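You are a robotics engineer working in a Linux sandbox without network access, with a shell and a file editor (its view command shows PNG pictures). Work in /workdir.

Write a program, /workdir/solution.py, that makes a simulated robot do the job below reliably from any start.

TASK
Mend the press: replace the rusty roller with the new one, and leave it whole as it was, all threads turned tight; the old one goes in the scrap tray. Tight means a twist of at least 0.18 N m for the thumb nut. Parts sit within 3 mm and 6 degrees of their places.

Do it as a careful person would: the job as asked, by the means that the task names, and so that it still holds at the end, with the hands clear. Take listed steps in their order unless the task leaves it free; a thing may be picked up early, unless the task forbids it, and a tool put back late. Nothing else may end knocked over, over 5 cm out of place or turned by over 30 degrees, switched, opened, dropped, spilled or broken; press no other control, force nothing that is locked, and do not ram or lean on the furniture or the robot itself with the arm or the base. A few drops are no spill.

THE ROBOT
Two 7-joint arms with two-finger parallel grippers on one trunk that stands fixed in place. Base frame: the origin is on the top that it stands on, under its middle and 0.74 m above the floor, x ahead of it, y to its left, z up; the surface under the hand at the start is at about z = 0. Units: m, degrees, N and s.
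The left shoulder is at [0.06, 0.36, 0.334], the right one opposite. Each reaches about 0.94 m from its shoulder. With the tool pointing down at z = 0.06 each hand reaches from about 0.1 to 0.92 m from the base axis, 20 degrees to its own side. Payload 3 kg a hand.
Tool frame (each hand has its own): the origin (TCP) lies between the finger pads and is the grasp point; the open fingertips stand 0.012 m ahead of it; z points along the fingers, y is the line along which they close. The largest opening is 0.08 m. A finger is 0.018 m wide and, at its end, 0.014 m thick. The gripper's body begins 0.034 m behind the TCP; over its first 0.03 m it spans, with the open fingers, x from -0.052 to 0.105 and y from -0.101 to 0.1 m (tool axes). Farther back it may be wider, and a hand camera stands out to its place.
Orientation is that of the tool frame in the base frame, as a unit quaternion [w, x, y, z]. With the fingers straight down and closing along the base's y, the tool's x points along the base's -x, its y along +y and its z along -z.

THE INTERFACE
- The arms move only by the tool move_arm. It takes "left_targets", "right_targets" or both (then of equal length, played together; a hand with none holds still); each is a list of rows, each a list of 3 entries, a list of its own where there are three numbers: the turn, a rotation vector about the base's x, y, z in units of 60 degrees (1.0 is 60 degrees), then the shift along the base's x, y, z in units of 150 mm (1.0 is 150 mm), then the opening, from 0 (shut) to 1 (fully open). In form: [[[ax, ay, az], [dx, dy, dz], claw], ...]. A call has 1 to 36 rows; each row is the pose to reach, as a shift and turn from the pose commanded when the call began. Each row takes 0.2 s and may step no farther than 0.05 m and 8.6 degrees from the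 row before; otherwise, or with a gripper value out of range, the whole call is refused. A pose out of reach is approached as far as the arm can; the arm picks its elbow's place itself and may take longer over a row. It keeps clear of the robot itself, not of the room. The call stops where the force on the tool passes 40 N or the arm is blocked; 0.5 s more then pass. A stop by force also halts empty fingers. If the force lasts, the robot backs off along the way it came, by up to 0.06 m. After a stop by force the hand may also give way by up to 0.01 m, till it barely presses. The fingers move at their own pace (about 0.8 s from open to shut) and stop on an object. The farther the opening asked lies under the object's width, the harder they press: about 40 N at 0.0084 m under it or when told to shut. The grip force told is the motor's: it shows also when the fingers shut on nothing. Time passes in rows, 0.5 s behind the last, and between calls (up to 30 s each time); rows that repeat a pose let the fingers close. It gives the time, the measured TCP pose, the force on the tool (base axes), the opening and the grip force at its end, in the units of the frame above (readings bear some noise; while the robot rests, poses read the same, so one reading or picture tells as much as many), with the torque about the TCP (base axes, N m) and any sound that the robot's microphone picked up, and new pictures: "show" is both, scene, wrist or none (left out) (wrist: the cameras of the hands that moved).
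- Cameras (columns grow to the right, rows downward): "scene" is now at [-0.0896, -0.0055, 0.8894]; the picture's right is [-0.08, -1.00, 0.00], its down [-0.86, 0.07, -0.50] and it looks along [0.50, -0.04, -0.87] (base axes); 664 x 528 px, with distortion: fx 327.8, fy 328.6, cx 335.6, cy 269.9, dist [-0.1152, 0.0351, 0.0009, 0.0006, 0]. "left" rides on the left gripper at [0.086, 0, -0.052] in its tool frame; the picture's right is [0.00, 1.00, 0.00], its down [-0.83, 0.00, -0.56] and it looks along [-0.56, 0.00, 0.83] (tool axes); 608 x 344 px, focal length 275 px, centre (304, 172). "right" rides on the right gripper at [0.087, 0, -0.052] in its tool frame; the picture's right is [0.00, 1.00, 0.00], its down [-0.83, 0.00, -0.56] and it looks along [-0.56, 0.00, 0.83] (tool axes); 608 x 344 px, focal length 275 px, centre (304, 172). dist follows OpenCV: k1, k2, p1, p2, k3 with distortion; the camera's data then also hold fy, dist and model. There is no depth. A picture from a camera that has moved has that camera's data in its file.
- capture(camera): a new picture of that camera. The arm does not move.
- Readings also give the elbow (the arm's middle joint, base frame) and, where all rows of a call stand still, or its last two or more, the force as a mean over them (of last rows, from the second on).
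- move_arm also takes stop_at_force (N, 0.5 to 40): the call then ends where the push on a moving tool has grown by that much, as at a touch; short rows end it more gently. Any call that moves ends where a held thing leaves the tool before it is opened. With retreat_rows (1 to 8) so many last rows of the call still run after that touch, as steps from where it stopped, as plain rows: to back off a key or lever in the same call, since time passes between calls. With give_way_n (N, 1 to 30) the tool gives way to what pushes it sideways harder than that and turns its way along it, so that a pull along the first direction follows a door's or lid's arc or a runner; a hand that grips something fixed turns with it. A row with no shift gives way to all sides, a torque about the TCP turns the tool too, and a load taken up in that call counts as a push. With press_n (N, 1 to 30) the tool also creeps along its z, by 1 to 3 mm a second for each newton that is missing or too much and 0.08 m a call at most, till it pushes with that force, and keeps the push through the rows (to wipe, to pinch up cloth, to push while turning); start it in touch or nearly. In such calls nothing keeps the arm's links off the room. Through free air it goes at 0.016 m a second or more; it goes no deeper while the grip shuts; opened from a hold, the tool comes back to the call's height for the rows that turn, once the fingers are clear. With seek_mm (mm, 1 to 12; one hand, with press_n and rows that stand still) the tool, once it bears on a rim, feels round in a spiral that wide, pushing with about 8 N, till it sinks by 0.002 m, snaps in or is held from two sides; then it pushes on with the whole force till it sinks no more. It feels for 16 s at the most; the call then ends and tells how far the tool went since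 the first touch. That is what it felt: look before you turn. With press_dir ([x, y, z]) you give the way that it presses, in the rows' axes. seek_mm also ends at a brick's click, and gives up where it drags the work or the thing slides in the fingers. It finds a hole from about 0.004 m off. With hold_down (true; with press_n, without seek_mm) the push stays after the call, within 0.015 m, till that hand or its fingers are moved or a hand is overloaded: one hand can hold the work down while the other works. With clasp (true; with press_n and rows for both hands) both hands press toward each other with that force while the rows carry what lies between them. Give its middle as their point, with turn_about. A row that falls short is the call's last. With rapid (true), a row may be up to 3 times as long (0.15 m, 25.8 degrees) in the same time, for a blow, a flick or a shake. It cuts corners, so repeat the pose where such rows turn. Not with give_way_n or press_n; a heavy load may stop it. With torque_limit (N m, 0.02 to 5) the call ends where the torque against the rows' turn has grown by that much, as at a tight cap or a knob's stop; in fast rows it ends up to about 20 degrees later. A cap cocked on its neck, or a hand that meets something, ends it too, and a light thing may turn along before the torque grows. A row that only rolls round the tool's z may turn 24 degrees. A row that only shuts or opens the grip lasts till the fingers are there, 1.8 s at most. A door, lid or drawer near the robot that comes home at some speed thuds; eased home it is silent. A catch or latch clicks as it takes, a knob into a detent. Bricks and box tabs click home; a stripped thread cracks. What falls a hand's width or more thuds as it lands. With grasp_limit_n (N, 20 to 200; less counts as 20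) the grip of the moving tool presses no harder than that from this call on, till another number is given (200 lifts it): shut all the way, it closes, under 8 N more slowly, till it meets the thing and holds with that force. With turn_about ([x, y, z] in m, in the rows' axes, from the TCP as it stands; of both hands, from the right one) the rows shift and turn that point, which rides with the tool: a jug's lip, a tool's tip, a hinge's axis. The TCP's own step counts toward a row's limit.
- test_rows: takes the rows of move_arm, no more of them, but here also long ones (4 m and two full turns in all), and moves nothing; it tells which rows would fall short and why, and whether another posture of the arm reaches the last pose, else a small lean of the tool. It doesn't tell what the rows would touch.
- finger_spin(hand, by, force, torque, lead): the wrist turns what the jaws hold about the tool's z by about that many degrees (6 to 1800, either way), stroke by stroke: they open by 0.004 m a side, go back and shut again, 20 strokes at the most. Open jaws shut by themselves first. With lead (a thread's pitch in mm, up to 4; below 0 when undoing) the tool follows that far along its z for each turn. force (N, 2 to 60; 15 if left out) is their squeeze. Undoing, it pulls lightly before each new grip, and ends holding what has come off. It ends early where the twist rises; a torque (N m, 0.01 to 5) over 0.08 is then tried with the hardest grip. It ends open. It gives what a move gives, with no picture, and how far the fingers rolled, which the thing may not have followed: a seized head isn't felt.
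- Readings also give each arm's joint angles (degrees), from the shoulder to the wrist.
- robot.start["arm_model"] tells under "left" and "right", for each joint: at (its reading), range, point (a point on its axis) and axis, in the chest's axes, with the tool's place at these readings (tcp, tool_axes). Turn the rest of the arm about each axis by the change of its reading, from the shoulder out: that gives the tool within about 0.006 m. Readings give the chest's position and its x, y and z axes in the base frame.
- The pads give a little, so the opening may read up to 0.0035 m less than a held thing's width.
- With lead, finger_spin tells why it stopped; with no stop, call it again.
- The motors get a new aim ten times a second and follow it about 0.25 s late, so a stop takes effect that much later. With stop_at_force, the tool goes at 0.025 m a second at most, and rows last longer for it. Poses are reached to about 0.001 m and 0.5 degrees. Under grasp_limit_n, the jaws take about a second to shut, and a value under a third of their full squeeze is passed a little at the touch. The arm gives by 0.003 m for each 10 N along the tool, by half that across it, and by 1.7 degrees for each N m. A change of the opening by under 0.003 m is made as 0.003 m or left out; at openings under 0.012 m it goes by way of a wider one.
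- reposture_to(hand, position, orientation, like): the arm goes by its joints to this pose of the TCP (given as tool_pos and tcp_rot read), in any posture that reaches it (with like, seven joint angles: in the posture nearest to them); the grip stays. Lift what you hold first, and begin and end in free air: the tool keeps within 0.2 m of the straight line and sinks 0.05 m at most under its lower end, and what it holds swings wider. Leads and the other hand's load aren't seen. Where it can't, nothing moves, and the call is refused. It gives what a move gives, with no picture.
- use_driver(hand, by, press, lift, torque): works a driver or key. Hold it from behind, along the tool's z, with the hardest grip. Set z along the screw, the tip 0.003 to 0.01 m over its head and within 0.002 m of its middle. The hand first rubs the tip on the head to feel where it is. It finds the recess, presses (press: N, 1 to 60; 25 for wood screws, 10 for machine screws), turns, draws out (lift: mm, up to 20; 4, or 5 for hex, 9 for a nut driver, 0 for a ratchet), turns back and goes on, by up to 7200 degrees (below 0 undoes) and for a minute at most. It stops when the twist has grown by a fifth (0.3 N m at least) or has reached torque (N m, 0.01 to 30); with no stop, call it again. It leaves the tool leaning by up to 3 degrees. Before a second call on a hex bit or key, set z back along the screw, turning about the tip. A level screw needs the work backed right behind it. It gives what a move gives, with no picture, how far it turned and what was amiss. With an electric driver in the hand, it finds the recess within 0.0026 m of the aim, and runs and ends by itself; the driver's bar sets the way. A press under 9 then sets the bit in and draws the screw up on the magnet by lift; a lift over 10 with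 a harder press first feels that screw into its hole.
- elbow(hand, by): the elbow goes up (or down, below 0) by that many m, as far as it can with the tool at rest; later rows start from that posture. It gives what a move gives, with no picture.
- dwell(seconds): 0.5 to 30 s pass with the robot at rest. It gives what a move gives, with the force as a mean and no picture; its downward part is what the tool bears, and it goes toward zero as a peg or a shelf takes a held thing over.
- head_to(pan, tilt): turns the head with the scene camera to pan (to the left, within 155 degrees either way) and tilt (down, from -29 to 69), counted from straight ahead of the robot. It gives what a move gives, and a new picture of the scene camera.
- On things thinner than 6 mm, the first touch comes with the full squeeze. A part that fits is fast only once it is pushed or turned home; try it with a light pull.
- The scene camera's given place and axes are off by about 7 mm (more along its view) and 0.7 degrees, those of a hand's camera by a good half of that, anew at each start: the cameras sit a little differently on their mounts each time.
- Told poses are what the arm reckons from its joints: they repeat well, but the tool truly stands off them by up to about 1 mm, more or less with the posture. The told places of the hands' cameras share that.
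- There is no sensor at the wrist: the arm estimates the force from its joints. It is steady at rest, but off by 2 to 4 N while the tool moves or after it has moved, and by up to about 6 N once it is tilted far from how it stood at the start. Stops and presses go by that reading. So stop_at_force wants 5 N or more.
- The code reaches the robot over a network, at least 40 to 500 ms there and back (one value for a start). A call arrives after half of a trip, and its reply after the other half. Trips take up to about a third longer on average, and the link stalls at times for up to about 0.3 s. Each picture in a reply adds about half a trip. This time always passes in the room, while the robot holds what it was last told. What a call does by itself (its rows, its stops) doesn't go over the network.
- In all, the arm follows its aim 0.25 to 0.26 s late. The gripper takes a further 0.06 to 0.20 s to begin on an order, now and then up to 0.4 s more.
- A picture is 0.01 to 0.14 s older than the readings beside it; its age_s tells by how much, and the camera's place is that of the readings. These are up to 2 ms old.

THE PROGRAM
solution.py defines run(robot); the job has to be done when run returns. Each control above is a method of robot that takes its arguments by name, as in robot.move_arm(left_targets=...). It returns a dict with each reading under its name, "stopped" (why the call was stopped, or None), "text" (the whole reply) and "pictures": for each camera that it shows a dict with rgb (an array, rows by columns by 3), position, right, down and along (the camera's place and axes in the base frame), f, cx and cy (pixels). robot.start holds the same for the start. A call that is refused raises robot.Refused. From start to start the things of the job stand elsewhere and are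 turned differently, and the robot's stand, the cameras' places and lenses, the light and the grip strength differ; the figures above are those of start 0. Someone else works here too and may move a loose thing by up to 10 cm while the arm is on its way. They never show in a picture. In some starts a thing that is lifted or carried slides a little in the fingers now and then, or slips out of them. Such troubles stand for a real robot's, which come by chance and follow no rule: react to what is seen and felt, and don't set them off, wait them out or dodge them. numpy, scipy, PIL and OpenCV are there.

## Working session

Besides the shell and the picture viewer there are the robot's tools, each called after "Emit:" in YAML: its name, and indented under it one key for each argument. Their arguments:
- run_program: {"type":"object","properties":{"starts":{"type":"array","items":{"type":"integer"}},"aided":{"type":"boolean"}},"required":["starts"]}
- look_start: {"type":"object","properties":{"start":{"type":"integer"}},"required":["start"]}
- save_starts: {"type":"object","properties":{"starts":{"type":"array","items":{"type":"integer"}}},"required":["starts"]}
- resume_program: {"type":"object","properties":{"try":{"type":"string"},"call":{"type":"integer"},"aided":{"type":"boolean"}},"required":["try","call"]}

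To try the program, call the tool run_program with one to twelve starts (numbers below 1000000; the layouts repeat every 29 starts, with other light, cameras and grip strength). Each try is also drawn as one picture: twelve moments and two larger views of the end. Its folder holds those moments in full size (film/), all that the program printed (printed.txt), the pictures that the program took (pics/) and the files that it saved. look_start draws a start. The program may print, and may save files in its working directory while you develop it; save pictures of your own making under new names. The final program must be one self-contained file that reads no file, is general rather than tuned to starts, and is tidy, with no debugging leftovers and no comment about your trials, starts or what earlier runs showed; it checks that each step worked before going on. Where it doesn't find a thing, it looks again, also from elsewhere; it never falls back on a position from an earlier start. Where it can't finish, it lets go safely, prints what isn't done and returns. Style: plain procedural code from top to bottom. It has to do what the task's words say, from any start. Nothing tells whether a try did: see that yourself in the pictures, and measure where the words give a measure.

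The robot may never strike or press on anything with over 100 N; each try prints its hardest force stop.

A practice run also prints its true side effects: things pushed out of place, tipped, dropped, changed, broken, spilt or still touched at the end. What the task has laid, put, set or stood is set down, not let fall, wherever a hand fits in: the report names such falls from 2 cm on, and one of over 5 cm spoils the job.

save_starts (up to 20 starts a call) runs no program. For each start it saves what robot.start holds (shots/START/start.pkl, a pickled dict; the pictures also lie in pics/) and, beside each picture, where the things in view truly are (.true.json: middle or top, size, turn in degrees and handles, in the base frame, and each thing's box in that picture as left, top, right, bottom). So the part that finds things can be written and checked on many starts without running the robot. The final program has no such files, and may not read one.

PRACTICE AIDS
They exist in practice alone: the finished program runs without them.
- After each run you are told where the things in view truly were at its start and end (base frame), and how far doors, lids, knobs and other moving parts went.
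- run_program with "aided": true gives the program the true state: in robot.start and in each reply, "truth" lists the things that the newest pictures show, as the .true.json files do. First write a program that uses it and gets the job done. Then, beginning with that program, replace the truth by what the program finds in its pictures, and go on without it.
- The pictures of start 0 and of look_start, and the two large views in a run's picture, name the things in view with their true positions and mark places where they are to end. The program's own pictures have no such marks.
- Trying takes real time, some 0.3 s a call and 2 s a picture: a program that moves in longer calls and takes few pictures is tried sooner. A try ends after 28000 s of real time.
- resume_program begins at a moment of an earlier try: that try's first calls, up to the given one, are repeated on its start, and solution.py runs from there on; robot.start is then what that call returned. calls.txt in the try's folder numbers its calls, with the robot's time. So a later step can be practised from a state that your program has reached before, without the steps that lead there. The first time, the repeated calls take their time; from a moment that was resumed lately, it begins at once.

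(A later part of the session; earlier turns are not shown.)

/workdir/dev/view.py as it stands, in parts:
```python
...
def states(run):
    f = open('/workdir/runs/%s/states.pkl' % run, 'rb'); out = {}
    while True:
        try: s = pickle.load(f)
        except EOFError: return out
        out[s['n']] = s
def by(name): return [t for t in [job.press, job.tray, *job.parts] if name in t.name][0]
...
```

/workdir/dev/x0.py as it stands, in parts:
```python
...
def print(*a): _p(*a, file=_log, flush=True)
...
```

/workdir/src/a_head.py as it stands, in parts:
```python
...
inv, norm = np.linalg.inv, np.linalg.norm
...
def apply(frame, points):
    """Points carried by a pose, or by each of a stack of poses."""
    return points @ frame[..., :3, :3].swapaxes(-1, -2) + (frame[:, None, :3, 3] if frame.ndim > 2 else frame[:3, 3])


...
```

Emit:
run_program:
  starts: [24,26,28,29,30,31,32,33,34,35,36,37]
  aided: true

```text
start 24: the program ran to its end; ended at 1607 s after 632 calls; force stops 0; side effects: none; picture: runs/019_start24/film.png
truly, at the start (base frame, m): new roller middle [0.255, -0.24, 0.025], turned -90.0 degrees; top cover middle [0.305, 0.0, 0.156], turned -90.0 degrees; press scrap top [0.39, 0.23, 0.013], turned -90.0 degrees; leaflet middle [0.568, 0.27, 0.133], turned -90.0 degrees; scrap tray middle [0.39, 0.23, 0.023], turned -90.0 degrees
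truly, at the end (base frame, m): new roller middle [0.305, 0.0, 0.102], turned -90.0 degrees; top plate middle [0.305, 0.001, 0.144], turned -90.0 degrees; top cover middle [0.306, 0.0, 0.156], turned -90.0 degrees; thumb nut middle [0.325, 0.06, 0.147], turned 117.0 degrees; rusty roller middle [0.39, 0.233, 0.029], turned -89.0 degrees; press scrap top [0.39, 0.23, 0.013], turned -90.0 degrees; paint middle [0.27, -0.605, 0.025], turned -90.0 degrees; woodblock middle [0.275, -0.5, 0.012], turned -85.0 degrees; tray middle [0.43, -0.55, 0.013], turned -90.0 degrees
truly, parts that move: press crank turns from 0 (shut) to 360 (open) degrees: -0 at the start, -0 to -0 on the way, -0 at the end
Trying again: the rusty roller slipped out of the fingers.
Trying again: the right thumb nut does not go in.
The press is mended.

start 26: the program ran to its end; ended at 1346 s after 452 calls; force stops 0; side effects: none; picture: runs/019_start26/film.png
truly, at the start (base frame, m): new roller middle [0.305, -0.19, 0.025], turned -90.0 degrees; top cover middle [0.355, 0.05, 0.156], turned -90.0 degrees; press scrap top [0.44, 0.28, 0.013], turned -90.0 degrees; leaflet middle [0.618, 0.32, 0.133], turned -90.0 degrees; press crank middle [0.355, 0.038, 0.062], turned to -0.0 degrees (shut 0.0, open 360.0); scrap tray middle [0.44, 0.28, 0.023], turned -90.0 degrees; die press frame middle [0.355, 0.05, 0.081], turned -90.0 degrees; project board middle [0.355, 0.05, 0.008], turned -90.0 degrees
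truly, at the end (base frame, m): new roller middle [0.356, 0.05, 0.102], turned -90.0 degrees; bearing block middle [0.355, 0.11, 0.12], turned -90.0 degrees; bearing block middle [0.356, -0.01, 0.12], turned -90.0 degrees; top plate middle [0.356, 0.05, 0.144], turned -90.0 degrees; top cover middle [0.356, 0.05, 0.156], turned -90.0 degrees; rusty roller middle [0.44, 0.283, 0.029], turned -90.0 degrees; press scrap top [0.44, 0.28, 0.013], turned -90.0 degrees; paint middle [0.32, -0.555, 0.025], turned -90.0 degrees; dabber middle [0.245, -0.505, 0.034], turned 90.0 degrees; woodblock middle [0.325, -0.45, 0.012], turned -85.0 degrees; tray middle [0.48, -0.5, 0.013], turned -90.0 degrees
truly, parts that move: press crank turns from 0 (shut) to 360 (open) degrees: -0 at the start, -0 to -0 on the way, 0 at the end
Trying again: the fingers did not get the left thumb nut.
The press is mended.

start 28: the program ran to its end; ended at 1337 s after 426 calls; force stops 0; side effects: none; picture: runs/019_start28/film.png
truly, at the start (base frame, m): new roller middle [0.305, -0.29, 0.025], turned -90.0 degrees; top cover middle [0.355, -0.05, 0.156], turned -90.0 degrees; press scrap top [0.44, 0.18, 0.013], turned -90.0 degrees; leaflet middle [0.618, 0.22, 0.133], turned -90.0 degrees; scrap tray middle [0.44, 0.18, 0.023], turned -90.0 degrees; press crank middle [0.355, -0.062, 0.062], turned to -0.0 degrees (shut 0.0, open 360.0); tray middle [0.48, -0.6, 0.013], turned -90.0 degrees; woodblock middle [0.325, -0.55, 0.012], turned -85.0 degrees; die press frame middle [0.355, -0.05, 0.081], turned -90.0 degrees
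truly, at the end (base frame, m): new roller middle [0.355, -0.05, 0.102], turned -90.0 degrees; top plate middle [0.355, -0.05, 0.144], turned -90.0 degrees; top cover middle [0.355, -0.05, 0.156], turned -90.0 degrees; rusty roller middle [0.44, 0.18, 0.029], turned -90.0 degrees; press scrap top [0.44, 0.18, 0.013], turned -90.0 degrees; paint middle [0.32, -0.655, 0.025], turned -90.0 degrees; dabber middle [0.245, -0.605, 0.034], turned 90.0 degrees; woodblock middle [0.325, -0.55, 0.012], turned -85.0 degrees; tray middle [0.48, -0.6, 0.013], turned -90.0 degrees
truly, parts that move: press crank turns from 0 (shut) to 360 (open) degrees: -0 at the start, -0 to -0 on the way, 0 at the end
The press is mended.

start 29: the program ran to its end; ended at 1382 s after 494 calls; force stops 0; side effects: none; picture: runs/019_start29/film.png
truly, at the start (base frame, m): new roller middle [0.305, -0.24, 0.025], turned -90.0 degrees; top cover middle [0.355, 0.0, 0.156], turned -90.0 degrees; press scrap top [0.44, 0.23, 0.013], turned -90.0 degrees; leaflet middle [0.618, 0.27, 0.133], turned -90.0 degrees; scrap tray middle [0.44, 0.23, 0.023], turned -90.0 degrees
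truly, at the end (base frame, m): bearing block middle [0.355, 0.06, 0.12], turned -89.0 degrees; top plate middle [0.354, -0.001, 0.144], turned -90.0 degrees; top cover middle [0.355, 0.0, 0.156], turned -90.0 degrees; rusty roller middle [0.44, 0.231, 0.029], turned -90.0 degrees; press scrap top [0.44, 0.23, 0.013], turned -90.0 degrees; paint middle [0.32, -0.605, 0.025], turned -90.0 degrees; dabber middle [0.245, -0.555, 0.034], turned 90.0 degrees; woodblock middle [0.325, -0.5, 0.012], turned -85.0 degrees; tray middle [0.48, -0.55, 0.013], turned -90.0 degrees
truly, parts that move: press crank turns from 0 (shut) to 360 (open) degrees: -0 at the start, -0 to -0 on the way, 0 at the end
The press is mended.

start 30: the program ran to its end; ended at 1375 s after 479 calls; force stops 0; side effects: none; picture: runs/019_start30/film.png
truly, at the start (base frame, m): new roller middle [0.255, -0.29, 0.025], turned -90.0 degrees; top cover middle [0.305, -0.05, 0.156], turned -90.0 degrees; press scrap top [0.39, 0.18, 0.013], turned -90.0 degrees; leaflet middle [0.568, 0.22, 0.133], turned -90.0 degrees; scrap tray middle [0.39, 0.18, 0.023], turned -90.0 degrees
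truly, at the end (base frame, m): new roller middle [0.305, -0.05, 0.102], turned -90.0 degrees; bearing block middle [0.305, 0.01, 0.12], turned -89.0 degrees; bearing block middle [0.305, -0.11, 0.12], turned -90.0 degrees; top plate middle [0.305, -0.05, 0.144], turned -90.0 degrees; top cover middle [0.306, -0.051, 0.156], turned -90.0 degrees; rusty roller middle [0.39, 0.18, 0.029], turned -90.0 degrees; press scrap top [0.39, 0.18, 0.013], turned -90.0 degrees; paint middle [0.27, -0.655, 0.025], turned -90.0 degrees; woodblock middle [0.275, -0.55, 0.012], turned -85.0 degrees; tray middle [0.43, -0.6, 0.013], turned -90.0 degrees; door lever middle [0.722, 0.761, 0.281], turned to -0.0 degrees (shut 0.0, open 40.0)
truly, parts that move: door lever turns from 0 (shut) to 40 (open) degrees: -0 at the start, -0 to -0 on the way, -0 at the end; press crank turns from 0 (shut) to 360 (open) degrees: -0 at the start, -0 to -0 on the way, -0 at the end
The press is mended.

start 31: the program ran to its end; ended at 1440 s after 495 calls; force stops 0; side effects: none; picture: runs/019_start31/film.png
truly, at the start (base frame, m): new roller middle [0.305, -0.29, 0.025], turned -90.0 degrees; top cover middle [0.355, -0.05, 0.156], turned -90.0 degrees; press scrap top [0.44, 0.18, 0.013], turned -90.0 degrees; leaflet middle [0.618, 0.22, 0.133], turned -90.0 degrees; scrap tray middle [0.44, 0.18, 0.023], turned -90.0 degrees
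truly, at the end (base frame, m): new roller middle [0.355, -0.05, 0.102], turned -90.0 degrees; bearing block middle [0.355, 0.01, 0.12], turned -90.0 degrees; bearing block middle [0.355, -0.109, 0.12], turned -90.0 degrees; top plate middle [0.356, -0.049, 0.144], turned -90.0 degrees; top cover middle [0.356, -0.049, 0.156], turned -90.0 degrees; thumb nut middle [0.375, 0.01, 0.147], turned -143.0 degrees; thumb nut middle [0.335, -0.11, 0.147], turned 30.0 degrees; rusty roller middle [0.44, 0.184, 0.029], turned -90.0 degrees; press scrap top [0.44, 0.18, 0.013], turned -90.0 degrees; paint middle [0.32, -0.655, 0.025], turned -90.0 degrees; dabber middle [0.245, -0.605, 0.034], turned 90.0 degrees; woodblock middle [0.325, -0.55, 0.012], turned -85.0 degrees; tray middle [0.48, -0.6, 0.013], turned -90.0 degrees
truly, parts that move: press crank turns from 0 (shut) to 360 (open) degrees: -0 at the start, -0 to -0 on the way, -0 at the end
Trying again: the right thumb nut slipped out of the fingers.
The press is mended.

start 32: the program ran to its end; ended at 1398 s after 459 calls; force stops 0; side effects: none; picture: runs/019_start32/film.png
truly, at the start (base frame, m): new roller middle [0.305, -0.19, 0.025], turned -90.0 degrees; top cover middle [0.355, 0.05, 0.156], turned -90.0 degrees; press scrap top [0.44, 0.28, 0.013], turned -90.0 degrees; leaflet middle [0.618, 0.32, 0.133], turned -90.0 degrees; scrap tray middle [0.44, 0.28, 0.023], turned -90.0 degrees; press crank middle [0.355, 0.038, 0.062], turned to -0.0 degrees (shut 0.0, open 360.0)
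truly, at the end (base frame, m): new roller middle [0.354, 0.05, 0.102], turned -90.0 degrees; top plate middle [0.354, 0.049, 0.144], turned -90.0 degrees; top cover middle [0.355, 0.05, 0.156], turned -90.0 degrees; thumb nut middle [0.374, 0.11, 0.147], turned -173.0 degrees; thumb nut middle [0.334, -0.01, 0.147], turned 112.0 degrees; rusty roller middle [0.439, 0.28, 0.029], turned -92.0 degrees; press scrap top [0.44, 0.28, 0.013], turned -90.0 degrees; paint middle [0.32, -0.555, 0.025], turned -90.0 degrees; dabber middle [0.245, -0.505, 0.034], turned 90.0 degrees; woodblock middle [0.325, -0.45, 0.012], turned -85.0 degrees; tray middle [0.48, -0.5, 0.013], turned -90.0 degrees
truly, parts that move: press crank turns from 0 (shut) to 360 (open) degrees: -0 at the start, -0 to -0 on the way, -0 at the end
Trying again: the right thumb nut slipped out of the fingers.
The press is mended.

start 33: the program ran to its end; ended at 1848 s after 621 calls; force stops 0; side effects: none; picture: runs/019_start33/film.png
truly, at the start (base frame, m): new roller middle [0.255, -0.24, 0.025], turned -90.0 degrees; top cover middle [0.305, 0.0, 0.156], turned -90.0 degrees; press scrap top [0.39, 0.23, 0.013], turned -90.0 degrees; leaflet middle [0.568, 0.27, 0.133], turned -90.0 degrees; scrap tray middle [0.39, 0.23, 0.023], turned -90.0 degrees
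truly, at the end (base frame, m): new roller middle [0.305, 0.0, 0.102], turned -90.0 degrees; bearing block middle [0.305, 0.06, 0.12], turned -89.0 degrees; bearing block middle [0.305, -0.06, 0.12], turned -90.0 degrees; top plate middle [0.305, 0.0, 0.144], turned -90.0 degrees; top cover middle [0.306, 0.0, 0.156], turned -89.0 degrees; thumb nut middle [0.325, 0.06, 0.147], turned 117.0 degrees; rusty roller middle [0.39, 0.232, 0.029], turned -90.0 degrees; press scrap top [0.39, 0.23, 0.013], turned -90.0 degrees; paint middle [0.27, -0.605, 0.025], turned -90.0 degrees; woodblock middle [0.275, -0.5, 0.012], turned -85.0 degrees; tray middle [0.43, -0.55, 0.013], turned -90.0 degrees
truly, parts that move: press crank turns from 0 (shut) to 360 (open) degrees: -0 at the start, -0 to -0 on the way, -0 at the end
Trying again: the scrap tray is nowhere to be seen.
The press is mended.

start 34: the program ran to its end; ended at 1994 s after 1001 calls; force stops 1, the hardest at 40 N; side effects: press nut1 on the floor; pressed on wally- with the arm or base; picture: runs/019_start34/film.png
truly, at the start (base frame, m): new roller middle [0.305, -0.24, 0.025], turned -90.0 degrees; top cover middle [0.355, 0.0, 0.156], turned -90.0 degrees; press scrap top [0.44, 0.23, 0.013], turned -90.0 degrees; leaflet middle [0.618, 0.27, 0.133], turned -90.0 degrees; scrap tray middle [0.44, 0.23, 0.023], turned -90.0 degrees; press crank middle [0.355, -0.012, 0.062], turned to -0.0 degrees (shut 0.0, open 360.0); die press frame middle [0.355, 0.0, 0.081], turned -90.0 degrees
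truly, at the end (base frame, m): new roller middle [0.354, 0.0, 0.102], turned -90.0 degrees; top plate middle [0.354, 0.0, 0.144], turned -90.0 degrees; top cover middle [0.279, 0.18, 0.034], turned -90.0 degrees; thumb nut middle [0.374, 0.06, 0.147], turned 94.0 degrees; rusty roller middle [0.44, 0.231, 0.029], turned -90.0 degrees; press scrap top [0.44, 0.23, 0.013], turned -90.0 degrees; paint middle [0.32, -0.605, 0.025], turned -90.0 degrees; dabber middle [0.245, -0.555, 0.034], turned 90.0 degrees; woodblock middle [0.325, -0.5, 0.012], turned -85.0 degrees; tray middle [0.48, -0.55, 0.013], turned -90.0 degrees
truly, parts that move: press crank turns from 0 (shut) to 360 (open) degrees: -0 at the start, -0 to -0 on the way, -0 at the end
Trying again: the right thumb nut has to be set down and taken afresh.
Trying again: the right thumb nut did not screw down.
Trying again: the right thumb nut is nowhere to be seen.
Trying again: the right thumb nut is nowhere to be seen.
Trying again: the hand met something: stopped in row 8 (left hand): the force on the tool passed its limit at 40 N (the readings are from after the stop); the commanded pose is now the measured one.
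Trying again: the hand met something: stopped in row 20 (left hand): the arm was blocked (hand on something outside); the commanded pose is now the measured one.
Trying again: the hand met something: stopped in row 3 (left hand): the arm was blocked (hand on something outside); the commanded pose is now the measured one.
Trying again: the hand met something: stopped in row 3 (left hand): the arm was blocked (hand on something outside); the commanded pose is now the measured one.
Trying again: the hand met something: stopped in row 2 (left hand): the arm was blocked (hand on something outside); the commanded pose is now the measured one.
Stopping: the right thumb nut cannot be dealt with. Not done: put on the right thumb nut; put on the cover; see that the rusty roller lies in the scrap tray.

start 35: the program ran to its end; ended at 1408 s after 451 calls; force stops 0; side effects: none; picture: runs/019_start35/film.png
truly, at the start (base frame, m): new roller middle [0.255, -0.29, 0.025], turned -90.0 degrees; top cover middle [0.305, -0.05, 0.156], turned -90.0 degrees; press scrap top [0.39, 0.18, 0.013], turned -90.0 degrees; leaflet middle [0.568, 0.22, 0.133], turned -90.0 degrees; scrap tray middle [0.39, 0.18, 0.023], turned -90.0 degrees; tray middle [0.43, -0.6, 0.013], turned -90.0 degrees; press crank middle [0.305, -0.062, 0.062], turned to -0.0 degrees (shut 0.0, open 360.0)
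truly, at the end (base frame, m): new roller middle [0.305, -0.05, 0.102], turned -90.0 degrees; top plate middle [0.305, -0.05, 0.144], turned -90.0 degrees; top cover middle [0.306, -0.051, 0.156], turned -90.0 degrees; thumb nut middle [0.325, 0.01, 0.147], turned -143.0 degrees; rusty roller middle [0.391, 0.183, 0.029], turned -90.0 degrees; press scrap top [0.39, 0.18, 0.013], turned -90.0 degrees; paint middle [0.27, -0.655, 0.025], turned -90.0 degrees; woodblock middle [0.275, -0.55, 0.012], turned -85.0 degrees; tray middle [0.43, -0.6, 0.013], turned -90.0 degrees; door lever middle [0.722, 0.761, 0.281], turned to -0.0 degrees (shut 0.0, open 40.0)
truly, parts that move: press crank turns from 0 (shut) to 360 (open) degrees: -0 at the start, -0 to -0 on the way, -0 at the end; door lever turns from 0 (shut) to 40 (open) degrees: -0 at the start, -0 to -0 on the way, -0 at the end
The press is mended.

start 36: the program ran to its end; ended at 1602 s after 505 calls; force stops 0; side effects: none; picture: runs/019_start36/film.png
truly, at the start (base frame, m): new roller middle [0.305, -0.29, 0.025], turned -90.0 degrees; top cover middle [0.355, -0.05, 0.156], turned -90.0 degrees; press scrap top [0.44, 0.18, 0.013], turned -90.0 degrees; leaflet middle [0.618, 0.22, 0.133], turned -90.0 degrees; press crank middle [0.355, -0.062, 0.062], turned to -0.0 degrees (shut 0.0, open 360.0); die press frame middle [0.355, -0.05, 0.081], turned -90.0 degrees; scrap tray middle [0.44, 0.18, 0.023], turned -90.0 degrees; project board middle [0.355, -0.05, 0.008], turned -90.0 degrees
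truly, at the end (base frame, m): new roller middle [0.355, -0.05, 0.102], turned -90.0 degrees; top plate middle [0.355, -0.051, 0.144], turned -90.0 degrees; top cover middle [0.356, -0.05, 0.156], turned -90.0 degrees; rusty roller middle [0.44, 0.18, 0.029], turned -90.0 degrees; press scrap top [0.44, 0.18, 0.013], turned -90.0 degrees; paint middle [0.32, -0.655, 0.025], turned -90.0 degrees; dabber middle [0.245, -0.605, 0.034], turned 90.0 degrees; woodblock middle [0.325, -0.55, 0.012], turned -85.0 degrees; tray middle [0.48, -0.6, 0.013], turned -90.0 degrees
truly, parts that move: press crank turns from 0 (shut) to 360 (open) degrees: -0 at the start, -0 to -0 on the way, -0 at the end
Trying again: the top plate has to be set down and taken afresh.
The press is mended.

start 37: the program ran to its end; ended at 1545 s after 481 calls; force stops 0; side effects: none; picture: runs/019_start37/film.png
truly, at the start (base frame, m): new roller middle [0.305, -0.19, 0.025], turned -90.0 degrees; top cover middle [0.355, 0.05, 0.156], turned -90.0 degrees; press scrap top [0.44, 0.28, 0.013], turned -90.0 degrees; leaflet middle [0.618, 0.32, 0.133], turned -90.0 degrees; scrap tray middle [0.44, 0.28, 0.023], turned -90.0 degrees
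truly, at the end (base frame, m): top plate middle [0.354, 0.05, 0.144], turned -90.0 degrees; top cover middle [0.355, 0.05, 0.156], turned -90.0 degrees; thumb nut middle [0.374, 0.11, 0.147], turned -176.0 degrees; thumb nut middle [0.334, -0.01, 0.147], turned 2.0 degrees; rusty roller middle [0.44, 0.281, 0.029], turned -89.0 degrees; press scrap top [0.44, 0.28, 0.013], turned -90.0 degrees; paint middle [0.32, -0.555, 0.025], turned -90.0 degrees; dabber middle [0.245, -0.505, 0.034], turned 90.0 degrees; woodblock middle [0.325, -0.45, 0.012], turned -85.0 degrees; tray middle [0.48, -0.5, 0.013], turned -90.0 degrees
truly, parts that move: press crank turns from 0 (shut) to 360 (open) degrees: -0 at the start, -0 to -0 on the way, -0 at the end
Trying again: the right thumb nut has to be set down and taken afresh.
The press is mended.
```

```bash
cd /workdir/runs/019_start34 && grep -n "=====" log.txt | tail -4 && awk '/===== 12 /{p=1} p' log.txt | cut -c1-230 | head -120
```

```text
157:  863.5 #356  ===== 9 put_on right bearing block real 1785
183:  930.3 #406  ===== 10 put_on top plate real 1920
210:  996.4 #460  ===== 11 put_on left thumb nut real 2081
234: 1219.2 #518  ===== 12 put_on right thumb nut real 2654
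 1219.2 #518  ===== 12 put_on right thumb nut real 2654
 1219.2 #519  test: left hand would fall short: row 6, 7, 8, 9 (row 6: the arm would meet the robot's body; short by 0.006 m and 58.0 degrees; another posture of the arm reaches the last pose)
 1219.2 #520  test: left hand would fall short: row 6, 7, 8, 9 (row 6: the arm would meet the robot's body; short by 0.005 m and 45.0 degrees; another posture of the arm reaches the last pose)
 1219.2 #521  test: left hand would fall short: row 6, 7 (row 6: the arm would meet the robot's body; short by 0.004 m and 33.0 degrees; another posture of the arm reaches the last pose)
 1219.2 #522  grip [-0.0 0.0 16.0|135.0 0.0 180.0] 0.027 tool [368.5 -156.1 26.1|135.3 0.1 179.9]
 1226.3 #526  there right thumb nut True [366.0 -154.8 10.1|0.1 -0.2 0.0] err(-2.0 1.2 1.1) yaw165 tilt0/0 0.92 0.93 0.90 0.92
 1232.6 #529  jaws 0.0262 [366.3 -154.6 26.1|135.0 0.3 179.9] [3.0, -2.7, 1.7] [41.1, 39.5, 17.3, 113.9, -22.7, 29.6, 29.4]
 1234.2 #531  hold [-4.0 -0.2 20.1|135.1 1.1 179.4] err(0.3 -1.6 -3.1) yaw165 tilt0/2 0.70
 1239.7 #535  hold [-3.6 0.1 19.8|135.1 -0.6 -179.1] err(1.6 -0.4 -2.8) yaw-177 tilt2/2 0.85
 1239.7 #535  there press True [351.6 1.4 10.0|1.0 0.0 0.0] err(-2.4 1.4 1.0) yaw-90 tilt0/0 0.50 0.49 0.03 0.06
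 1244.8 #538  hold [-3.6 0.1 19.8|135.1 -0.6 -179.1] err(1.6 -0.0 -2.4) yaw-177 tilt1/0 0.83
 1244.8 #538  sink 3.6 [332.6 -59.1 149.6|17.9 0.1 -0.1] [3.5, -1.9, 1.8]
 1248.8 #542  hold [-3.6 0.1 19.8|135.1 -0.6 -179.1] err(1.1 -0.1 -2.3) yaw-177 tilt1/0 0.82
 1248.8 #542  sink 3.7 [333.1 -58.2 149.7|17.9 0.1 -0.1] [2.1, 0.0, 2.2]
 1252.7 #546  hold [-3.6 0.1 19.8|135.1 -0.6 -179.1] err(0.8 -0.1 -2.4) yaw-177 tilt1/0 0.82
 1252.7 #546  sink 3.6 [331.8 -59.2 149.6|17.9 0.1 -0.1] [2.7, -1.3, 2.7]
 1256.6 #550  hold [-3.6 0.1 19.8|135.1 -0.6 -179.1] err(1.8 -0.8 -2.4) yaw-177 tilt1/0 0.78
 1256.6 #550  sink 3.6 [333.8 -59.9 149.6|17.9 0.1 -0.1] [2.9, -0.3, 1.6]
 1260.6 #554  hold [-3.6 0.1 19.8|135.1 -0.6 -179.1] err(0.9 -0.1 -2.3) yaw-177 tilt1/0 0.82
 1260.6 #554  sink 3.6 [331.9 -58.0 149.7|17.9 -0.0 0.3] [3.0, -1.6, 1.5]
 1264.5 #558  hold [-3.6 0.1 19.8|135.1 -0.6 -179.1] err(1.0 -0.6 -2.4) yaw-177 tilt1/0 0.83
 1264.5 #558  sink 3.5 [332.0 -60.5 149.6|17.9 -0.0 0.3] [3.1, -1.0, 1.0]
 1268.4 #562  hold [-3.6 0.1 19.8|135.1 -0.6 -179.1] err(1.5 -0.7 -2.4) yaw-177 tilt1/0 0.78
 1268.4 #562  sink 3.6 [334.6 -58.7 149.6|17.9 0.0 -0.3] [4.4, 0.0, 2.3]
 1272.4 #566  hold [-3.6 0.1 19.8|135.1 -0.6 -179.1] err(1.7 -0.5 -2.4) yaw-177 tilt1/0 0.80
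 1272.4 #566  sink 3.6 [333.7 -57.6 149.6|18.4 0.0 -0.3] [3.1, -1.1, 2.6]
 1276.3 #570  hold [-3.6 0.1 19.8|135.1 -0.6 -179.1] err(1.5 -1.2 -2.4) yaw-177 tilt1/0 0.81
 1276.3 #570  sink 3.5 [333.5 -60.1 149.6|18.1 -0.0 0.3] [3.4, -0.5, 2.7]
 1280.2 #574  hold [-3.6 0.1 19.8|135.1 -0.6 -179.1] err(0.9 -0.1 -2.6) yaw-177 tilt1/0 0.83
 1280.2 #574  sink 3.3 [330.9 -58.0 149.4|18.1 -0.0 0.3] [3.7, -0.4, 1.5]
 1284.1 #578  hold [-3.6 0.1 19.8|135.1 -0.6 -179.1] err(1.0 -0.7 -2.7) yaw-177 tilt1/0 0.79
 1284.1 #578  sink 3.2 [331.0 -59.6 149.3|18.1 -0.0 0.3] [3.4, -0.9, 2.2]
 1288.1 #582  hold [-3.6 0.1 19.8|135.1 -0.6 -179.1] err(1.8 -0.7 -2.2) yaw-177 tilt1/0 0.82
 1288.1 #582  sink 3.8 [332.8 -57.7 149.8|17.9 0.1 -0.3] [4.5, -0.8, 2.2]
 1292.0 #586  hold [-3.6 0.1 19.8|135.1 -0.6 -179.1] err(1.6 -0.3 -3.4) yaw-177 tilt1/0 0.81
 1292.0 #586  sink 3.6 [331.6 -61.3 149.6|17.9 0.2 -0.3] [3.6, -0.1, 0.5]
 1296.1 #590  hold [-3.6 0.1 19.8|135.1 -0.6 -179.1] err(1.0 -0.8 -3.2) yaw-177 tilt1/0 0.78
 1296.1 #590  sink 2.7 [335.0 -59.8 148.8|17.9 0.1 0.2] [4.4, -0.7, 0.7]
 1298.5 #593  hold [-4.4 -0.1 20.0|134.9 -0.1 -179.4] err(1.9 -0.5 -2.7) yaw-177 tilt1/0 0.83
 1298.5 #594  parking [456.0 -140.0 10.1|-43.9 -0.2 0.2]
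 1305.4 #598  hold [-4.8 -0.1 20.7|134.7 1.8 178.6] err(-0.0 -2.4 -3.6) yaw121 tilt0/3 0.82
 1311.4 #601  jaws 0.035 [456.3 -136.5 26.4|90.9 -1.9 179.7] [3.5, -1.4, 2.0] [33.1, 44.6, 19.2, 103.7, -24.8, 37.3, -21.6]
 1314.4 #604  there right thumb nut True [456.4 -136.0 10.1|-43.7 -0.2 0.2] err(-0.7 2.0 1.1) yaw121 tilt0/0 0.98 0.96 0.98 0.98
 1319.7 #608  there press True [354.9 2.0 10.0|0.8 0.0 0.0] err(0.9 2.0 1.0) yaw-90 tilt0/0 0.76 0.76 0.20 0.13
 1319.7 #609  grip [-0.0 0.0 16.0|135.0 0.0 180.0] 0.027 tool [456.3 -136.0 26.1|91.3 0.0 179.7]
 1325.6 #612  there right thumb nut True [456.3 -135.8 10.1|-42.6 -0.2 0.2] err(-0.7 2.2 1.1) yaw121 tilt0/0 0.97 0.96 0.97 0.96
 1332.1 #615  jaws 0.0262 [456.9 -136.1 26.0|92.4 0.0 179.7] [3.4, 0.5, 2.3] [32.5, 44.3, 19.2, 105.0, -24.3, 34.6, -20.8]
 1333.8 #617  hold [-2.5 0.0 18.9|135.1 -0.8 -179.0] err(-0.4 -0.1 -2.1) yaw121 tilt0/1 0.77
 1340.6 #621  hold [-3.5 0.1 19.7|135.3 -0.5 -179.5] err(1.0 -0.5 -2.5) yaw-179 tilt1/1 0.80
 1340.6 #621  there press True [351.4 1.4 10.0|0.9 0.0 0.0] err(-2.6 1.4 1.0) yaw-90 tilt0/0 0.52 0.23 0.05 0.03
 1345.4 #624  hold [-3.5 0.1 19.7|135.3 -0.5 -179.5] err(0.7 -0.0 -2.2) yaw-179 tilt1/0 0.80
 1345.4 #624  sink 3.7 [332.7 -59.0 149.8|17.8 -0.2 -0.0] [5.5, -1.9, 1.8]
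 1349.3 #628  hold [-3.5 0.1 19.7|135.3 -0.5 -179.5] err(1.5 -0.4 -2.4) yaw-179 tilt1/0 0.82
 1349.3 #628  sink 3.6 [331.5 -58.4 149.6|17.9 0.2 0.1] [3.5, -1.7, 2.7]
 1353.3 #632  hold [-3.5 0.1 19.7|135.3 -0.5 -179.5] err(1.8 -0.6 -2.3) yaw-179 tilt1/0 0.82
 1353.3 #632  sink 3.7 [332.8 -59.6 149.7|17.9 0.2 0.1] [3.2, 0.5, 1.7]
 1357.4 #636  hold [-3.5 0.1 19.7|135.3 -0.5 -179.5] err(1.2 -1.0 -2.2) yaw-179 tilt1/0 0.82
 1357.4 #636  sink 3.7 [333.2 -58.0 149.8|17.9 -0.3 0.1] [1.1, -0.4, 2.5]
 1361.3 #640  hold [-3.5 0.1 19.7|135.3 -0.5 -179.5] err(0.9 -0.5 -2.2) yaw-179 tilt1/0 0.83
 1361.3 #640  sink 3.7 [331.9 -59.5 149.8|17.9 -0.3 0.1] [2.9, -0.7, 1.8]
 1365.2 #644  hold [-3.5 0.1 19.7|135.3 -0.5 -179.5] err(1.3 -0.2 -2.1) yaw-179 tilt1/0 0.83
 1365.2 #644  sink 3.9 [332.3 -57.2 149.9|17.4 0.1 0.1] [2.0, -2.0, 1.8]
 1369.3 #647  sink 2.2 [335.1 -59.8 148.2|17.4 0.1 0.1] [4.0, -2.3, 0.8]
 1370.3 #649  spin 720 the grip shut on nothing [0.3311, -0.0581, 0.1663] [19.0, 8.5, 37.5, 138.0, -9.3, 34.8, -37.8] ['fingers rolled: 250.0']
 1370.3 #649  SOUND ['heard: thud, thud']
 1395.2 #650  jaws 0.035 [331.1 -58.0 166.3|78.4 0.4 179.3] [2.6, -1.6, 1.1] [19.0, 8.5, 37.5, 138.0, -9.3, 34.8, -37.8]
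 1402.3 #654  find right thumb nut
 1406.1 #658    search right thumb nut 1 0.86 [444.2 96.0 9.2|-178.6 5.0 -0.2] err(69.5 36.0 -129.8) yaw94 tilt0/5
 1429.6 #672    search right thumb nut 3 0.00 [450.9 76.4 28.1|89.7 -62.0 -44.4] err(71.3 11.3 -116.2) yaw94 tilt0/70
 1443.5 #677    search right thumb nut 1 0.80 [363.5 117.8 15.0|165.3 5.7 12.1] err(-10.9 59.7 -124.2) yaw94 tilt0/13
 1462.2 #691    search right thumb nut 3 0.00 [364.1 100.1 34.3|92.4 -51.4 -128.2] err(-16.4 43.7 -115.7) yaw94 tilt0/113
 1471.3 #695    search right thumb nut 1 0.00 [429.6 52.5 22.9|-94.7 0.2 85.2] T?
 1477.7 #699    search right thumb nut 1 0.27 [413.4 7.6 21.1|-50.9 -0.4 90.7] T?
 1497.5 #713    search right thumb nut 3 0.00 [379.1 -32.5 18.6|91.0 -10.0 -57.8] err(-1.6 -93.3 -124.2) yaw94 tilt0/58
 1505.5 #717    search right thumb nut 1 0.53 [448.7 80.0 20.5|-167.1 -1.7 -85.9] err(76.5 12.2 -125.9) yaw94 tilt0/86
 1528.5 #731    search right thumb nut 3 0.00 [443.9 66.5 27.9|26.9 -84.2 103.4] err(75.1 0.4 -119.3) yaw94 tilt0/91
 1541.9 #736    search right thumb nut 1 0.02 [421.0 -267.1 19.6|-18.5 -88.7 161.1] err(53.4 -332.0 -127.6) yaw94 tilt0/91
 1547.4 #739    search right thumb nut 1 0.27 [530.8 204.6 14.4|-113.9 0.3 -89.2] T?
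 1559.7 #748    search right thumb nut 2 0.02 [527.3 222.9 20.8|-103.2 4.8 -167.5] T?
 1559.7 #749    test: left hand would fall short: row 7, 8, 9 (row 7: the arm would meet the robot's body; short by 0.013 m and 87.0 degrees; another posture of the arm reaches the last pose)
 1559.7 #750    test: left hand would fall short: row 7, 8, 9 (row 7: the arm would meet the robot's body; short by 0.011 m and 73.0 degrees; another posture of the arm reaches the last pose)
 1573.0 #755    search right thumb nut 1 0.75 [369.5 115.0 25.5|-114.7 1.2 179.0] err(-4.5 55.2 -129.5) yaw94 tilt0/178
 1591.9 #769    search right thumb nut 3 0.00 [421.2 136.9 21.1|-126.2 -88.9 36.1] err(47.2 84.9 -125.8) yaw94 tilt0/89
 1591.9 #769    XX Setback the right thumb nut is nowhere to be seen
 1591.9 #769  find right thumb nut
 1600.0 #773    search right thumb nut 1 0.86 [438.1 88.9 20.8|-132.4 81.4 172.0] err(68.6 35.4 -127.4) yaw94 tilt0/99
 1623.5 #787    search right thumb nut 3 0.00 [448.3 76.9 24.7|27.1 -61.8 25.8] err(70.2 10.9 -118.9) yaw94 tilt0/65
 1637.3 #792    search right thumb nut 1 0.77 [362.3 125.4 10.9|49.9 -2.8 2.5] err(-11.7 64.9 -128.1) yaw94 tilt0/4
 1656.0 #806    search right thumb nut 3 0.00 [372.9 160.4 24.4|-44.5 -88.8 149.7] err(1.0 92.6 -122.7) yaw94 tilt0/91
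 1665.0 #810    search right thumb nut 1 0.43 [422.4 -40.5 20.8|14.0 -1.0 -80.7] T?
 1689.3 #825    search right thumb nut 3 0.00 [442.5 -22.3 30.0|-2.1 -70.2 -142.2] err(74.6 -77.6 -119.1) yaw94 tilt0/106
 1700.7 #829    search right thumb nut 1 0.00 [301.8 15.3 95.4|170.5 -88.3 9.3] err(-64.2 -44.8 -51.4) yaw94 tilt0/88
 1707.0 #833    search right thumb nut 1 0.40 [407.8 78.0 21.5|-158.2 -1.6 -90.1] err(36.7 10.6 -125.5) yaw94 tilt0/90
 1730.5 #847    search right thumb nut 3 0.14 [378.6 45.7 155.4|-166.5 -14.1 64.9] err(3.7 -7.1 11.7) yaw94 tilt0/66
 1743.6 #852    search right thumb nut 1 0.46 [297.0 -128.6 27.3|-78.1 -16.1 78.9] err(-84.8 -189.9 -118.3) yaw94 tilt0/79
 1764.2 #866    search right thumb nut 3 0.00 [331.8 -94.3 24.5|-106.0 -80.2 -85.9] T?
 1773.6 #870    search right thumb nut 1 0.28 [530.5 213.9 18.1|-134.9 26.9 -66.4] T?
 1788.7 #883    search right thumb nut 3 0.00 [531.7 197.1 23.4|-175.5 -57.6 -110.7] T?
 1788.7 #884    test: left hand would fall short: row 7, 8, 9 (row 7: the arm would meet the robot's body; short by 0.013 m and 88.0 degrees; another posture of the arm reaches the last pose)
 1788.7 #885    test: left hand would fall short: row 7, 8, 9 (row 7: the arm would meet the robot's body; short by 0.011 m and 73.0 degrees; another posture of the arm reaches the last pose)
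 1803.2 #890    search right thumb nut 1 0.86 [363.0 108.2 28.7|-76.6 6.8 -108.3] err(-3.7 50.2 -120.8) yaw94 tilt0/108
 1822.1 #904    search right thumb nut 3 0.00 [415.8 144.8 24.7|-75.4 -88.4 165.1] err(41.8 76.8 -122.5) yaw94 tilt0/92
 1822.1 #904    XX Setback the right thumb nut is nowhere to be seen
 1822.1 #904  find right thumb nut
 1830.3 #908    search right thumb nut 1 0.96 [434.8 98.4 22.6|70.3 2.2 94.2] err(68.3 35.7 -125.0) yaw94 tilt0/94
 1853.8 #922    search right thumb nut 3 0.00 [463.4 55.1 30.2|20.1 -70.0 108.4] err(94.2 -11.2 -117.7) yaw94 tilt0/96
 1867.8 #927    search right thumb nut 1 0.75 [362.1 126.1 26.5|-138.7 -0.5 179.5] err(-12.0 66.1 -128.5) yaw94 tilt0/179
 1886.5 #941    search right thumb nut 3 0.00 [365.1 145.6 25.5|98.4 -88.6 11.3] err(-6.2 78.1 -121.3) yaw94 tilt0/89
 1895.6 #945    search right thumb nut 1 0.51 [422.5 -41.3 22.1|24.3 0.3 -84.0] T?
 1919.9 #960    search right thumb nut 3 0.00 [468.3 -40.0 24.4|17.5 -72.1 15.2] err(87.9 -104.2 -120.2) yaw94 tilt0/73
 1931.3 #964    search right thumb nut 1 0.00 [265.6 -56.6 24.2|-164.8 -0.8 -92.1] err(-106.3 -124.3 -123.1) yaw94 tilt0/92
 1937.7 #968    search right thumb nut 1 0.72 [335.6 53.6 23.3|-1.7 0.0 90.0] err(-38.7 -14.4 -123.7) yaw94 tilt0/90
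 1958.9 #982    search right thumb nut 3 0.00 [361.2 0.4 165.3|102.4 9.9 -38.7] err(-17.9 -59.6 24.5) yaw94 tilt0/40
 1970.1 #987    search right thumb nut 1 0.21 [671.8 66.4 13.4|-59.5 0.2 -87.4] err(304.7 10.5 -133.2) yaw94 tilt0/87
 1970.1 #989    !! move_arm stopped in row 8 (left hand): the force on the tool passed its limit at 40 N (the readings are from after the stop); the commanded pose is now the measured one [] [-8.2, 28.4, 38.8, 98.8, -30.3, 58.9, -
 1973.5 #989    XX Setback the hand met something: stopped in row 8 (left hand): the force on the tool passed its limit at 40 N (the readings are from after the stop); the commanded pose is now the measured one
 1974.8 #991  reposture [-8.3, 25.7, 39.9, 95.2, -27.5, 65.1, -93.2] [51.3, -15.9, -0.4, 131.8, 0.0, 64.1, -44.9] None
 1977.3 #991  find right thumb nut
 1977.3 #993    !! move_arm stopped in row 20 (left hand): the arm was blocked (hand on something outside); the commanded pose is now the measured one [] [33.5, 28.5, -9.7, 72.1, 7.5, 98.4, 8.3]
 1983.1 #993    XX Setback the hand met something: stopped in row 20 (left hand): the arm was blocked (hand on something outside); the commanded pose is now the measured one
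```

View /workdir/runs/019_start34/film.png

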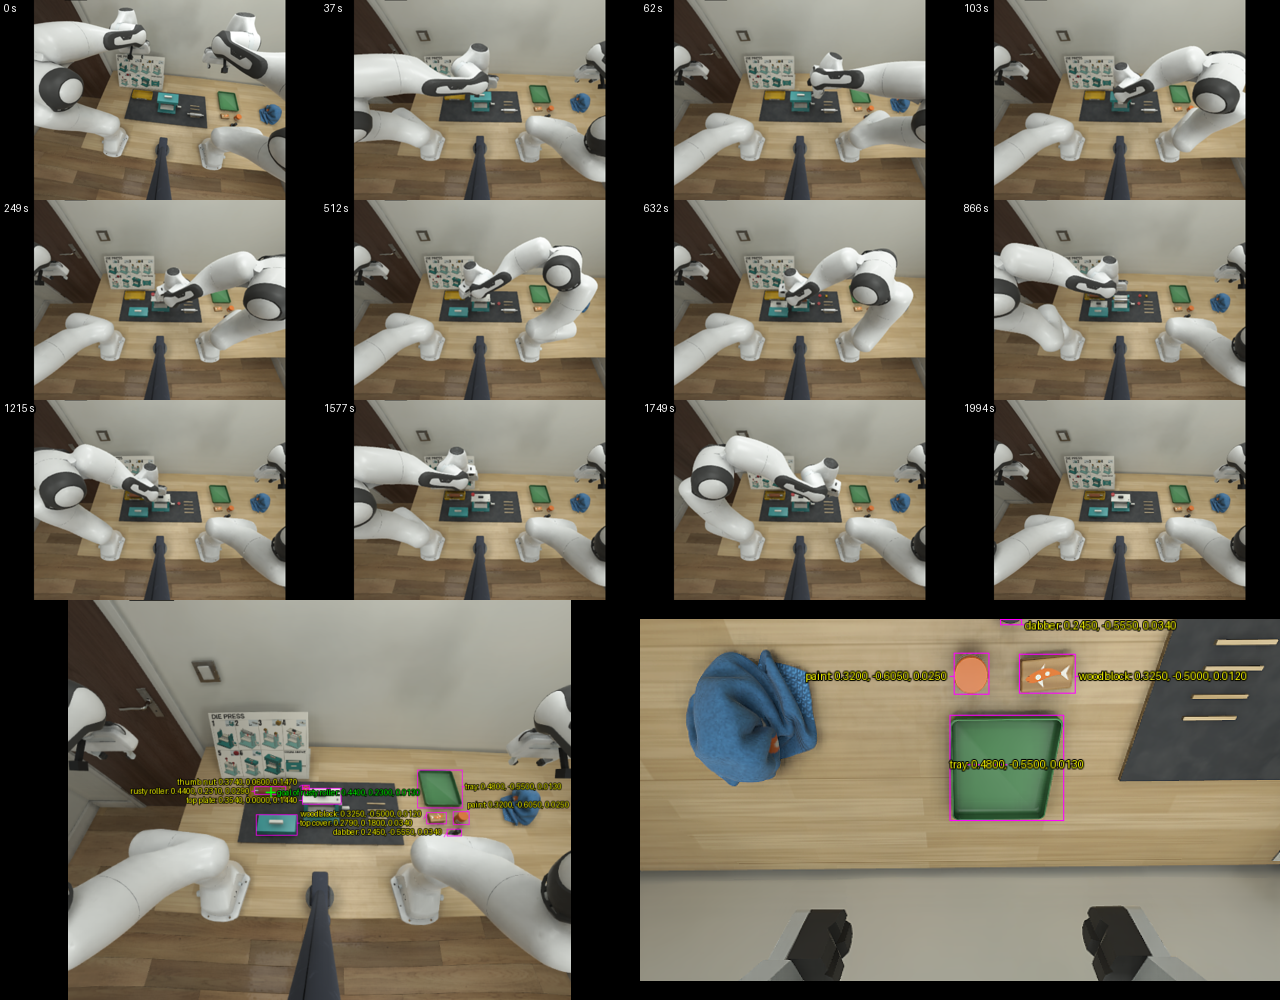

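```bash
cd /workdir/dev && cat > t_holds.py <<'EOF'
import sys
from view import *
N={'cover': 'top cover', 'plate': 'top plate', 'nut': 'thumb nut', 'block': 'bearing block'}
for run in sys.argv[2:]:
    S=states(run); prev=None; line=''
    for n,s in S.items():
        h=s['held']
        if h!=prev:
            if line: print(line)
            line=''
        prev=h
        if not h or sys.argv[1] not in h: continue
        t=by(h); name=N.get(h.split()[-1],h); mine=apply(s['tool']@s['hold'],t.middle)
        c=[x for x in s['truth'] if x['name']==name and 'centre' in x]
        if not c: continue
        x=min(c,key=lambda x:norm(x['centre']-mine))
        tr=apply(inv(s['tool']),np.array(x['centre']))*1e3; es=apply(s['hold'],t.middle)*1e3
        if not line: line='%s %s %-8s'%(run[-2:],s['hand'][0],h[:7])
        if len(line)<170: line+=' (%.1f %.1f|%.1f %.1f)'%(tr[0],tr[2],es[0],es[2])
    if line: print(line)
EOF
python3 t_holds.py nut $(cd ../runs; ls -d 019*); cd ../runs; for r in 019*; do echo -n "$r "; awk '/=====/{if(n) printf "%s:%d ", name, n; n=0; name=$(NF-2)} / sink /{n++} END{print ""}' $r/log.txt; done
```

```text
24 r right t  (0.1 8.0|0.0 8.0) (1.1 11.9|-0.8 8.8)
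24 r left th  (0.6 8.9|0.0 8.0) (1.2 9.9|-1.3 9.7)
24 r left th  (-1.1 8.7|0.0 8.0) (-1.1 8.6|-0.3 8.0) (-1.0 9.0|-1.2 8.9) (-1.2 9.0|-1.2 8.9) (-1.1 8.9|-1.2 8.9) (-1.1 8.9|-1.2 8.9) (-0.7 8.9|-1.2 8.9) (-0.4 8.5|-1.2 8.9)
24 r right t  (-0.6 8.7|0.0 8.0) (-0.9 8.6|-0.6 7.8) (-0.7 9.0|-1.5 9.2) (-1.0 9.2|-1.5 9.2) (-0.4 9.2|-1.5 9.2) (-0.8 8.3|-2.6 9.8) (-0.4 8.4|-2.6 9.8) (-0.6 8.3|-2.6 9.8)
24 r right t  (-0.5 8.7|0.0 8.0) (-1.2 8.8|-1.0 8.7) (-1.4 9.0|-1.7 9.0) (-1.2 9.2|-1.7 9.0) (-1.2 9.1|-1.7 9.0) (-0.9 9.4|-1.7 9.0)
26 r right t  (0.1 7.9|0.0 8.0) (0.6 8.2|-1.5 7.4)
26 r left th  (0.3 7.8|0.0 8.0) (-0.5 8.3|0.0 8.0)
26 r left th  (0.3 10.9|0.0 8.0) (0.2 10.8|-1.7 11.0) (-0.1 11.0|-2.0 9.9) (-0.2 11.3|-2.0 9.9)
26 r right t  (0.2 8.7|0.0 8.0) (0.7 9.4|0.2 7.8)
28 r right t  (-0.1 7.0|0.0 8.0) (0.1 7.1|0.0 7.0)
28 r left th  (-0.4 6.2|0.0 8.0) (0.1 6.9|-0.3 6.3)
28 r left th  (-0.5 9.0|0.0 8.0) (-1.4 9.3|-1.1 8.7) (-0.5 8.8|-1.5 8.7) (-0.5 9.4|-1.5 8.7)
28 r right t  (0.7 8.4|0.0 8.0) (0.0 8.8|-0.2 7.8) (1.0 8.6|-0.5 8.5)
29 r right t  (1.2 7.7|0.0 8.0) (0.4 7.4|-0.7 7.6)
29 r left th  (0.1 8.9|0.0 8.0) (0.2 8.6|-0.8 8.4)
29 r left th  (-0.3 8.3|0.0 8.0) (-0.3 8.7|-1.4 9.0)
29 r right t  (-1.1 8.7|0.0 8.0) (-1.7 8.5|-0.8 8.2)
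30 r right t  (-0.0 7.8|0.0 8.0) (1.2 8.2|-1.9 8.2)
30 r left th  (0.7 6.9|0.0 8.0) (0.9 6.8|-2.2 6.9)
30 r left th  (0.5 8.1|0.0 8.0) (-0.2 8.3|-0.1 8.0) (0.4 8.8|-2.7 8.6) (0.3 9.0|-2.7 8.6) (0.2 8.9|-2.7 8.6) (-0.1 8.8|-2.7 8.6) (-0.0 8.7|-2.7 8.6) (-0.7 9.0|-2.7 8.6) (-0.3 9.0|-2.7 8.6)
30 r right t  (0.1 9.1|0.0 8.0) (-0.7 9.0|-0.1 8.7) (-0.7 9.7|-2.7 9.5) (-0.1 9.7|-2.7 9.5) (-0.1 9.9|-2.7 9.5) (0.1 9.7|-2.7 9.5) (-0.2 9.7|-2.7 9.5) (-0.1 9.8|-2.7 9.5)
31 r right t  (-0.2 7.7|0.0 8.0)
31 r right t  (0.1 8.4|0.0 8.0) (-0.8 8.4|-0.3 7.3)
31 r left th  (-0.1 8.7|0.0 8.0) (0.1 8.6|-1.3 8.7)
31 r left th  (-0.4 9.3|0.0 8.0) (-0.8 9.0|-0.3 8.6)
31 r right t  (0.2 8.5|0.0 8.0) (0.7 8.9|-2.1 9.5) (0.4 9.0|-1.7 8.8) (0.7 9.1|-1.7 8.8) (0.3 9.2|-1.7 8.8) (0.4 9.1|-1.7 8.8) (0.6 9.1|-1.7 8.8) (0.4 9.1|-1.7 8.8) (-0.2 9.1|-1.7 8.8)
32 r right t  (-0.4 6.7|0.0 8.0)
32 r right t  (0.0 8.1|0.0 8.0) (-0.5 8.4|-1.0 8.6)
32 r left th  (-1.0 7.2|0.0 8.0) (1.0 9.3|0.0 8.0)
32 l left th  (-0.9 7.9|0.0 8.0) (-0.7 8.2|-2.7 9.4)
32 l right t  (-0.5 7.5|0.0 8.0) (-0.4 8.0|-0.8 8.1)
33 r right t  (0.8 7.9|0.0 8.0) (0.3 8.3|0.4 7.9)
33 r left th  (0.2 8.4|0.0 8.0) (-0.0 8.1|-0.8 7.9)
33 r left th  (0.2 9.3|0.0 8.0) (0.7 8.9|-0.3 8.2)
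33 r right t  (-0.0 8.9|0.0 8.0) (0.4 8.9|-0.5 8.5)
34 r right t  (0.5 7.8|0.0 8.0) (-0.6 8.7|-0.9 8.2)
34 r left th  (0.6 7.3|0.0 8.0) (0.3 8.0|-1.0 7.8)
34 l left th  (-3.4 9.1|0.0 8.0) (-2.7 9.3|-2.4 11.4) (-2.1 9.8|-3.2 11.9) (-2.0 10.1|-3.2 11.9) (-2.2 9.9|-3.2 11.9) (-2.2 9.9|-3.2 11.9) (-2.2 10.1|-3.2 11.9)
34 l right t  (-2.5 9.0|0.0 8.0) (-2.1 9.1|-3.8 12.1) (-2.3 9.3|-3.8 11.8) (-2.7 9.5|-3.8 11.8) (-3.0 9.4|-3.8 11.8) (-1.8 9.3|-3.8 11.8) (-3.0 9.4|-3.8 11.8) (-2.6 9.3|-3.8 11.8)
34 l right t  (-2.5 8.8|0.0 8.0) (-2.5 9.2|-2.7 10.9) (-3.0 9.4|-3.6 11.7) (-2.1 9.3|-3.6 11.7) (-1.7 9.4|-3.6 11.7) (-2.1 9.4|-3.6 11.7) (-2.6 9.4|-3.6 11.7) (-2.3 9.6|-3.6 11.7)
35 r right t  (0.3 5.3|0.0 8.0) (-1.1 5.4|-0.6 5.8)
35 r left th  (-0.0 8.6|0.0 8.0) (-1.4 7.7|-0.8 8.2)
35 r left th  (-0.7 8.4|0.0 8.0) (0.3 9.0|-0.8 8.9) (0.4 9.3|-0.8 8.8) (0.1 9.3|-0.8 8.8) (0.2 9.2|-0.8 8.8) (-0.1 8.8|-0.8 8.8) (-0.3 9.4|-0.8 8.8) (-0.4 8.3|-0.8 8.8)
35 r right t  (0.4 9.1|0.0 8.0) (-0.1 8.2|-0.2 8.1) (-0.0 9.1|-0.2 8.4) (0.1 8.7|-0.2 8.4) (0.6 8.9|-0.2 8.4)
36 r right t  (0.1 8.9|0.0 8.0) (-0.2 8.0|-0.6 8.4)
36 r left th  (1.4 7.2|0.0 8.0) (0.4 8.4|-0.8 7.8)
36 r left th  (-0.7 9.1|0.0 8.0) (-0.4 9.1|-2.3 10.1) (-0.6 9.2|-2.1 9.6) (-0.1 9.5|-2.1 9.6) (-0.4 9.4|-2.1 9.6) (-0.6 9.4|-2.1 9.6) (0.1 9.1|-2.1 9.6) (-0.2 9.2|-2.1 9.6)
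36 r right t  (0.5 9.1|0.0 8.0) (-0.0 8.1|-0.6 7.9) (0.5 8.9|-1.1 8.5) (0.3 8.8|-1.1 8.5) (0.1 8.7|-1.1 8.5)
37 r right t  (0.3 9.1|0.0 8.0) (-0.1 8.4|-2.0 9.3)
37 r left th  (0.4 8.4|0.0 8.0) (0.3 9.0|0.0 8.0)
37 l left th  (0.1 7.9|0.0 8.0) (0.1 8.5|-2.3 9.5) (0.2 8.6|-1.3 9.3)
37 l right t  (-0.4 9.8|-0.9 8.8) (-0.7 9.3|-0.5 8.6)
37 l right t  (-1.0 8.2|0.0 8.0) (-1.1 8.1|-0.5 8.2) (-1.5 8.5|-1.7 9.0) (-1.5 8.9|-1.7 9.0) (-1.6 7.9|-1.7 9.0)
019_start24 roller:1 block:1 block:1 plate:1 nut:9 nut:33 cover:1 
019_start26 roller:1 block:1 block:1 plate:1 nut:3 nut:1 cover:1 
019_start28 roller:1 block:2 block:1 plate:1 nut:3 nut:2 cover:1 
019_start29 roller:1 block:1 block:20 plate:1 nut:1 nut:1 cover:1 
019_start30 roller:1 block:1 block:1 plate:2 nut:11 nut:8 cover:1 
019_start31 roller:1 block:1 block:1 plate:1 nut:1 nut:13 cover:1 
019_start32 roller:1 block:1 block:1 plate:4 nut:1 nut:1 cover:1 
019_start33 roller:1 block:4 block:1 plate:1 nut:1 nut:1 cover:1 
019_start34 roller:1 block:20 block:8 plate:9 nut:6 
019_start35 roller:1 block:1 block:1 plate:3 nut:7 nut:4 cover:1 
019_start36 roller:1 block:3 block:1 plate:1 nut:14 nut:4 cover:1 
019_start37 roller:1 block:7 block:1 plate:1 nut:2 nut:4 cover:1 
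```

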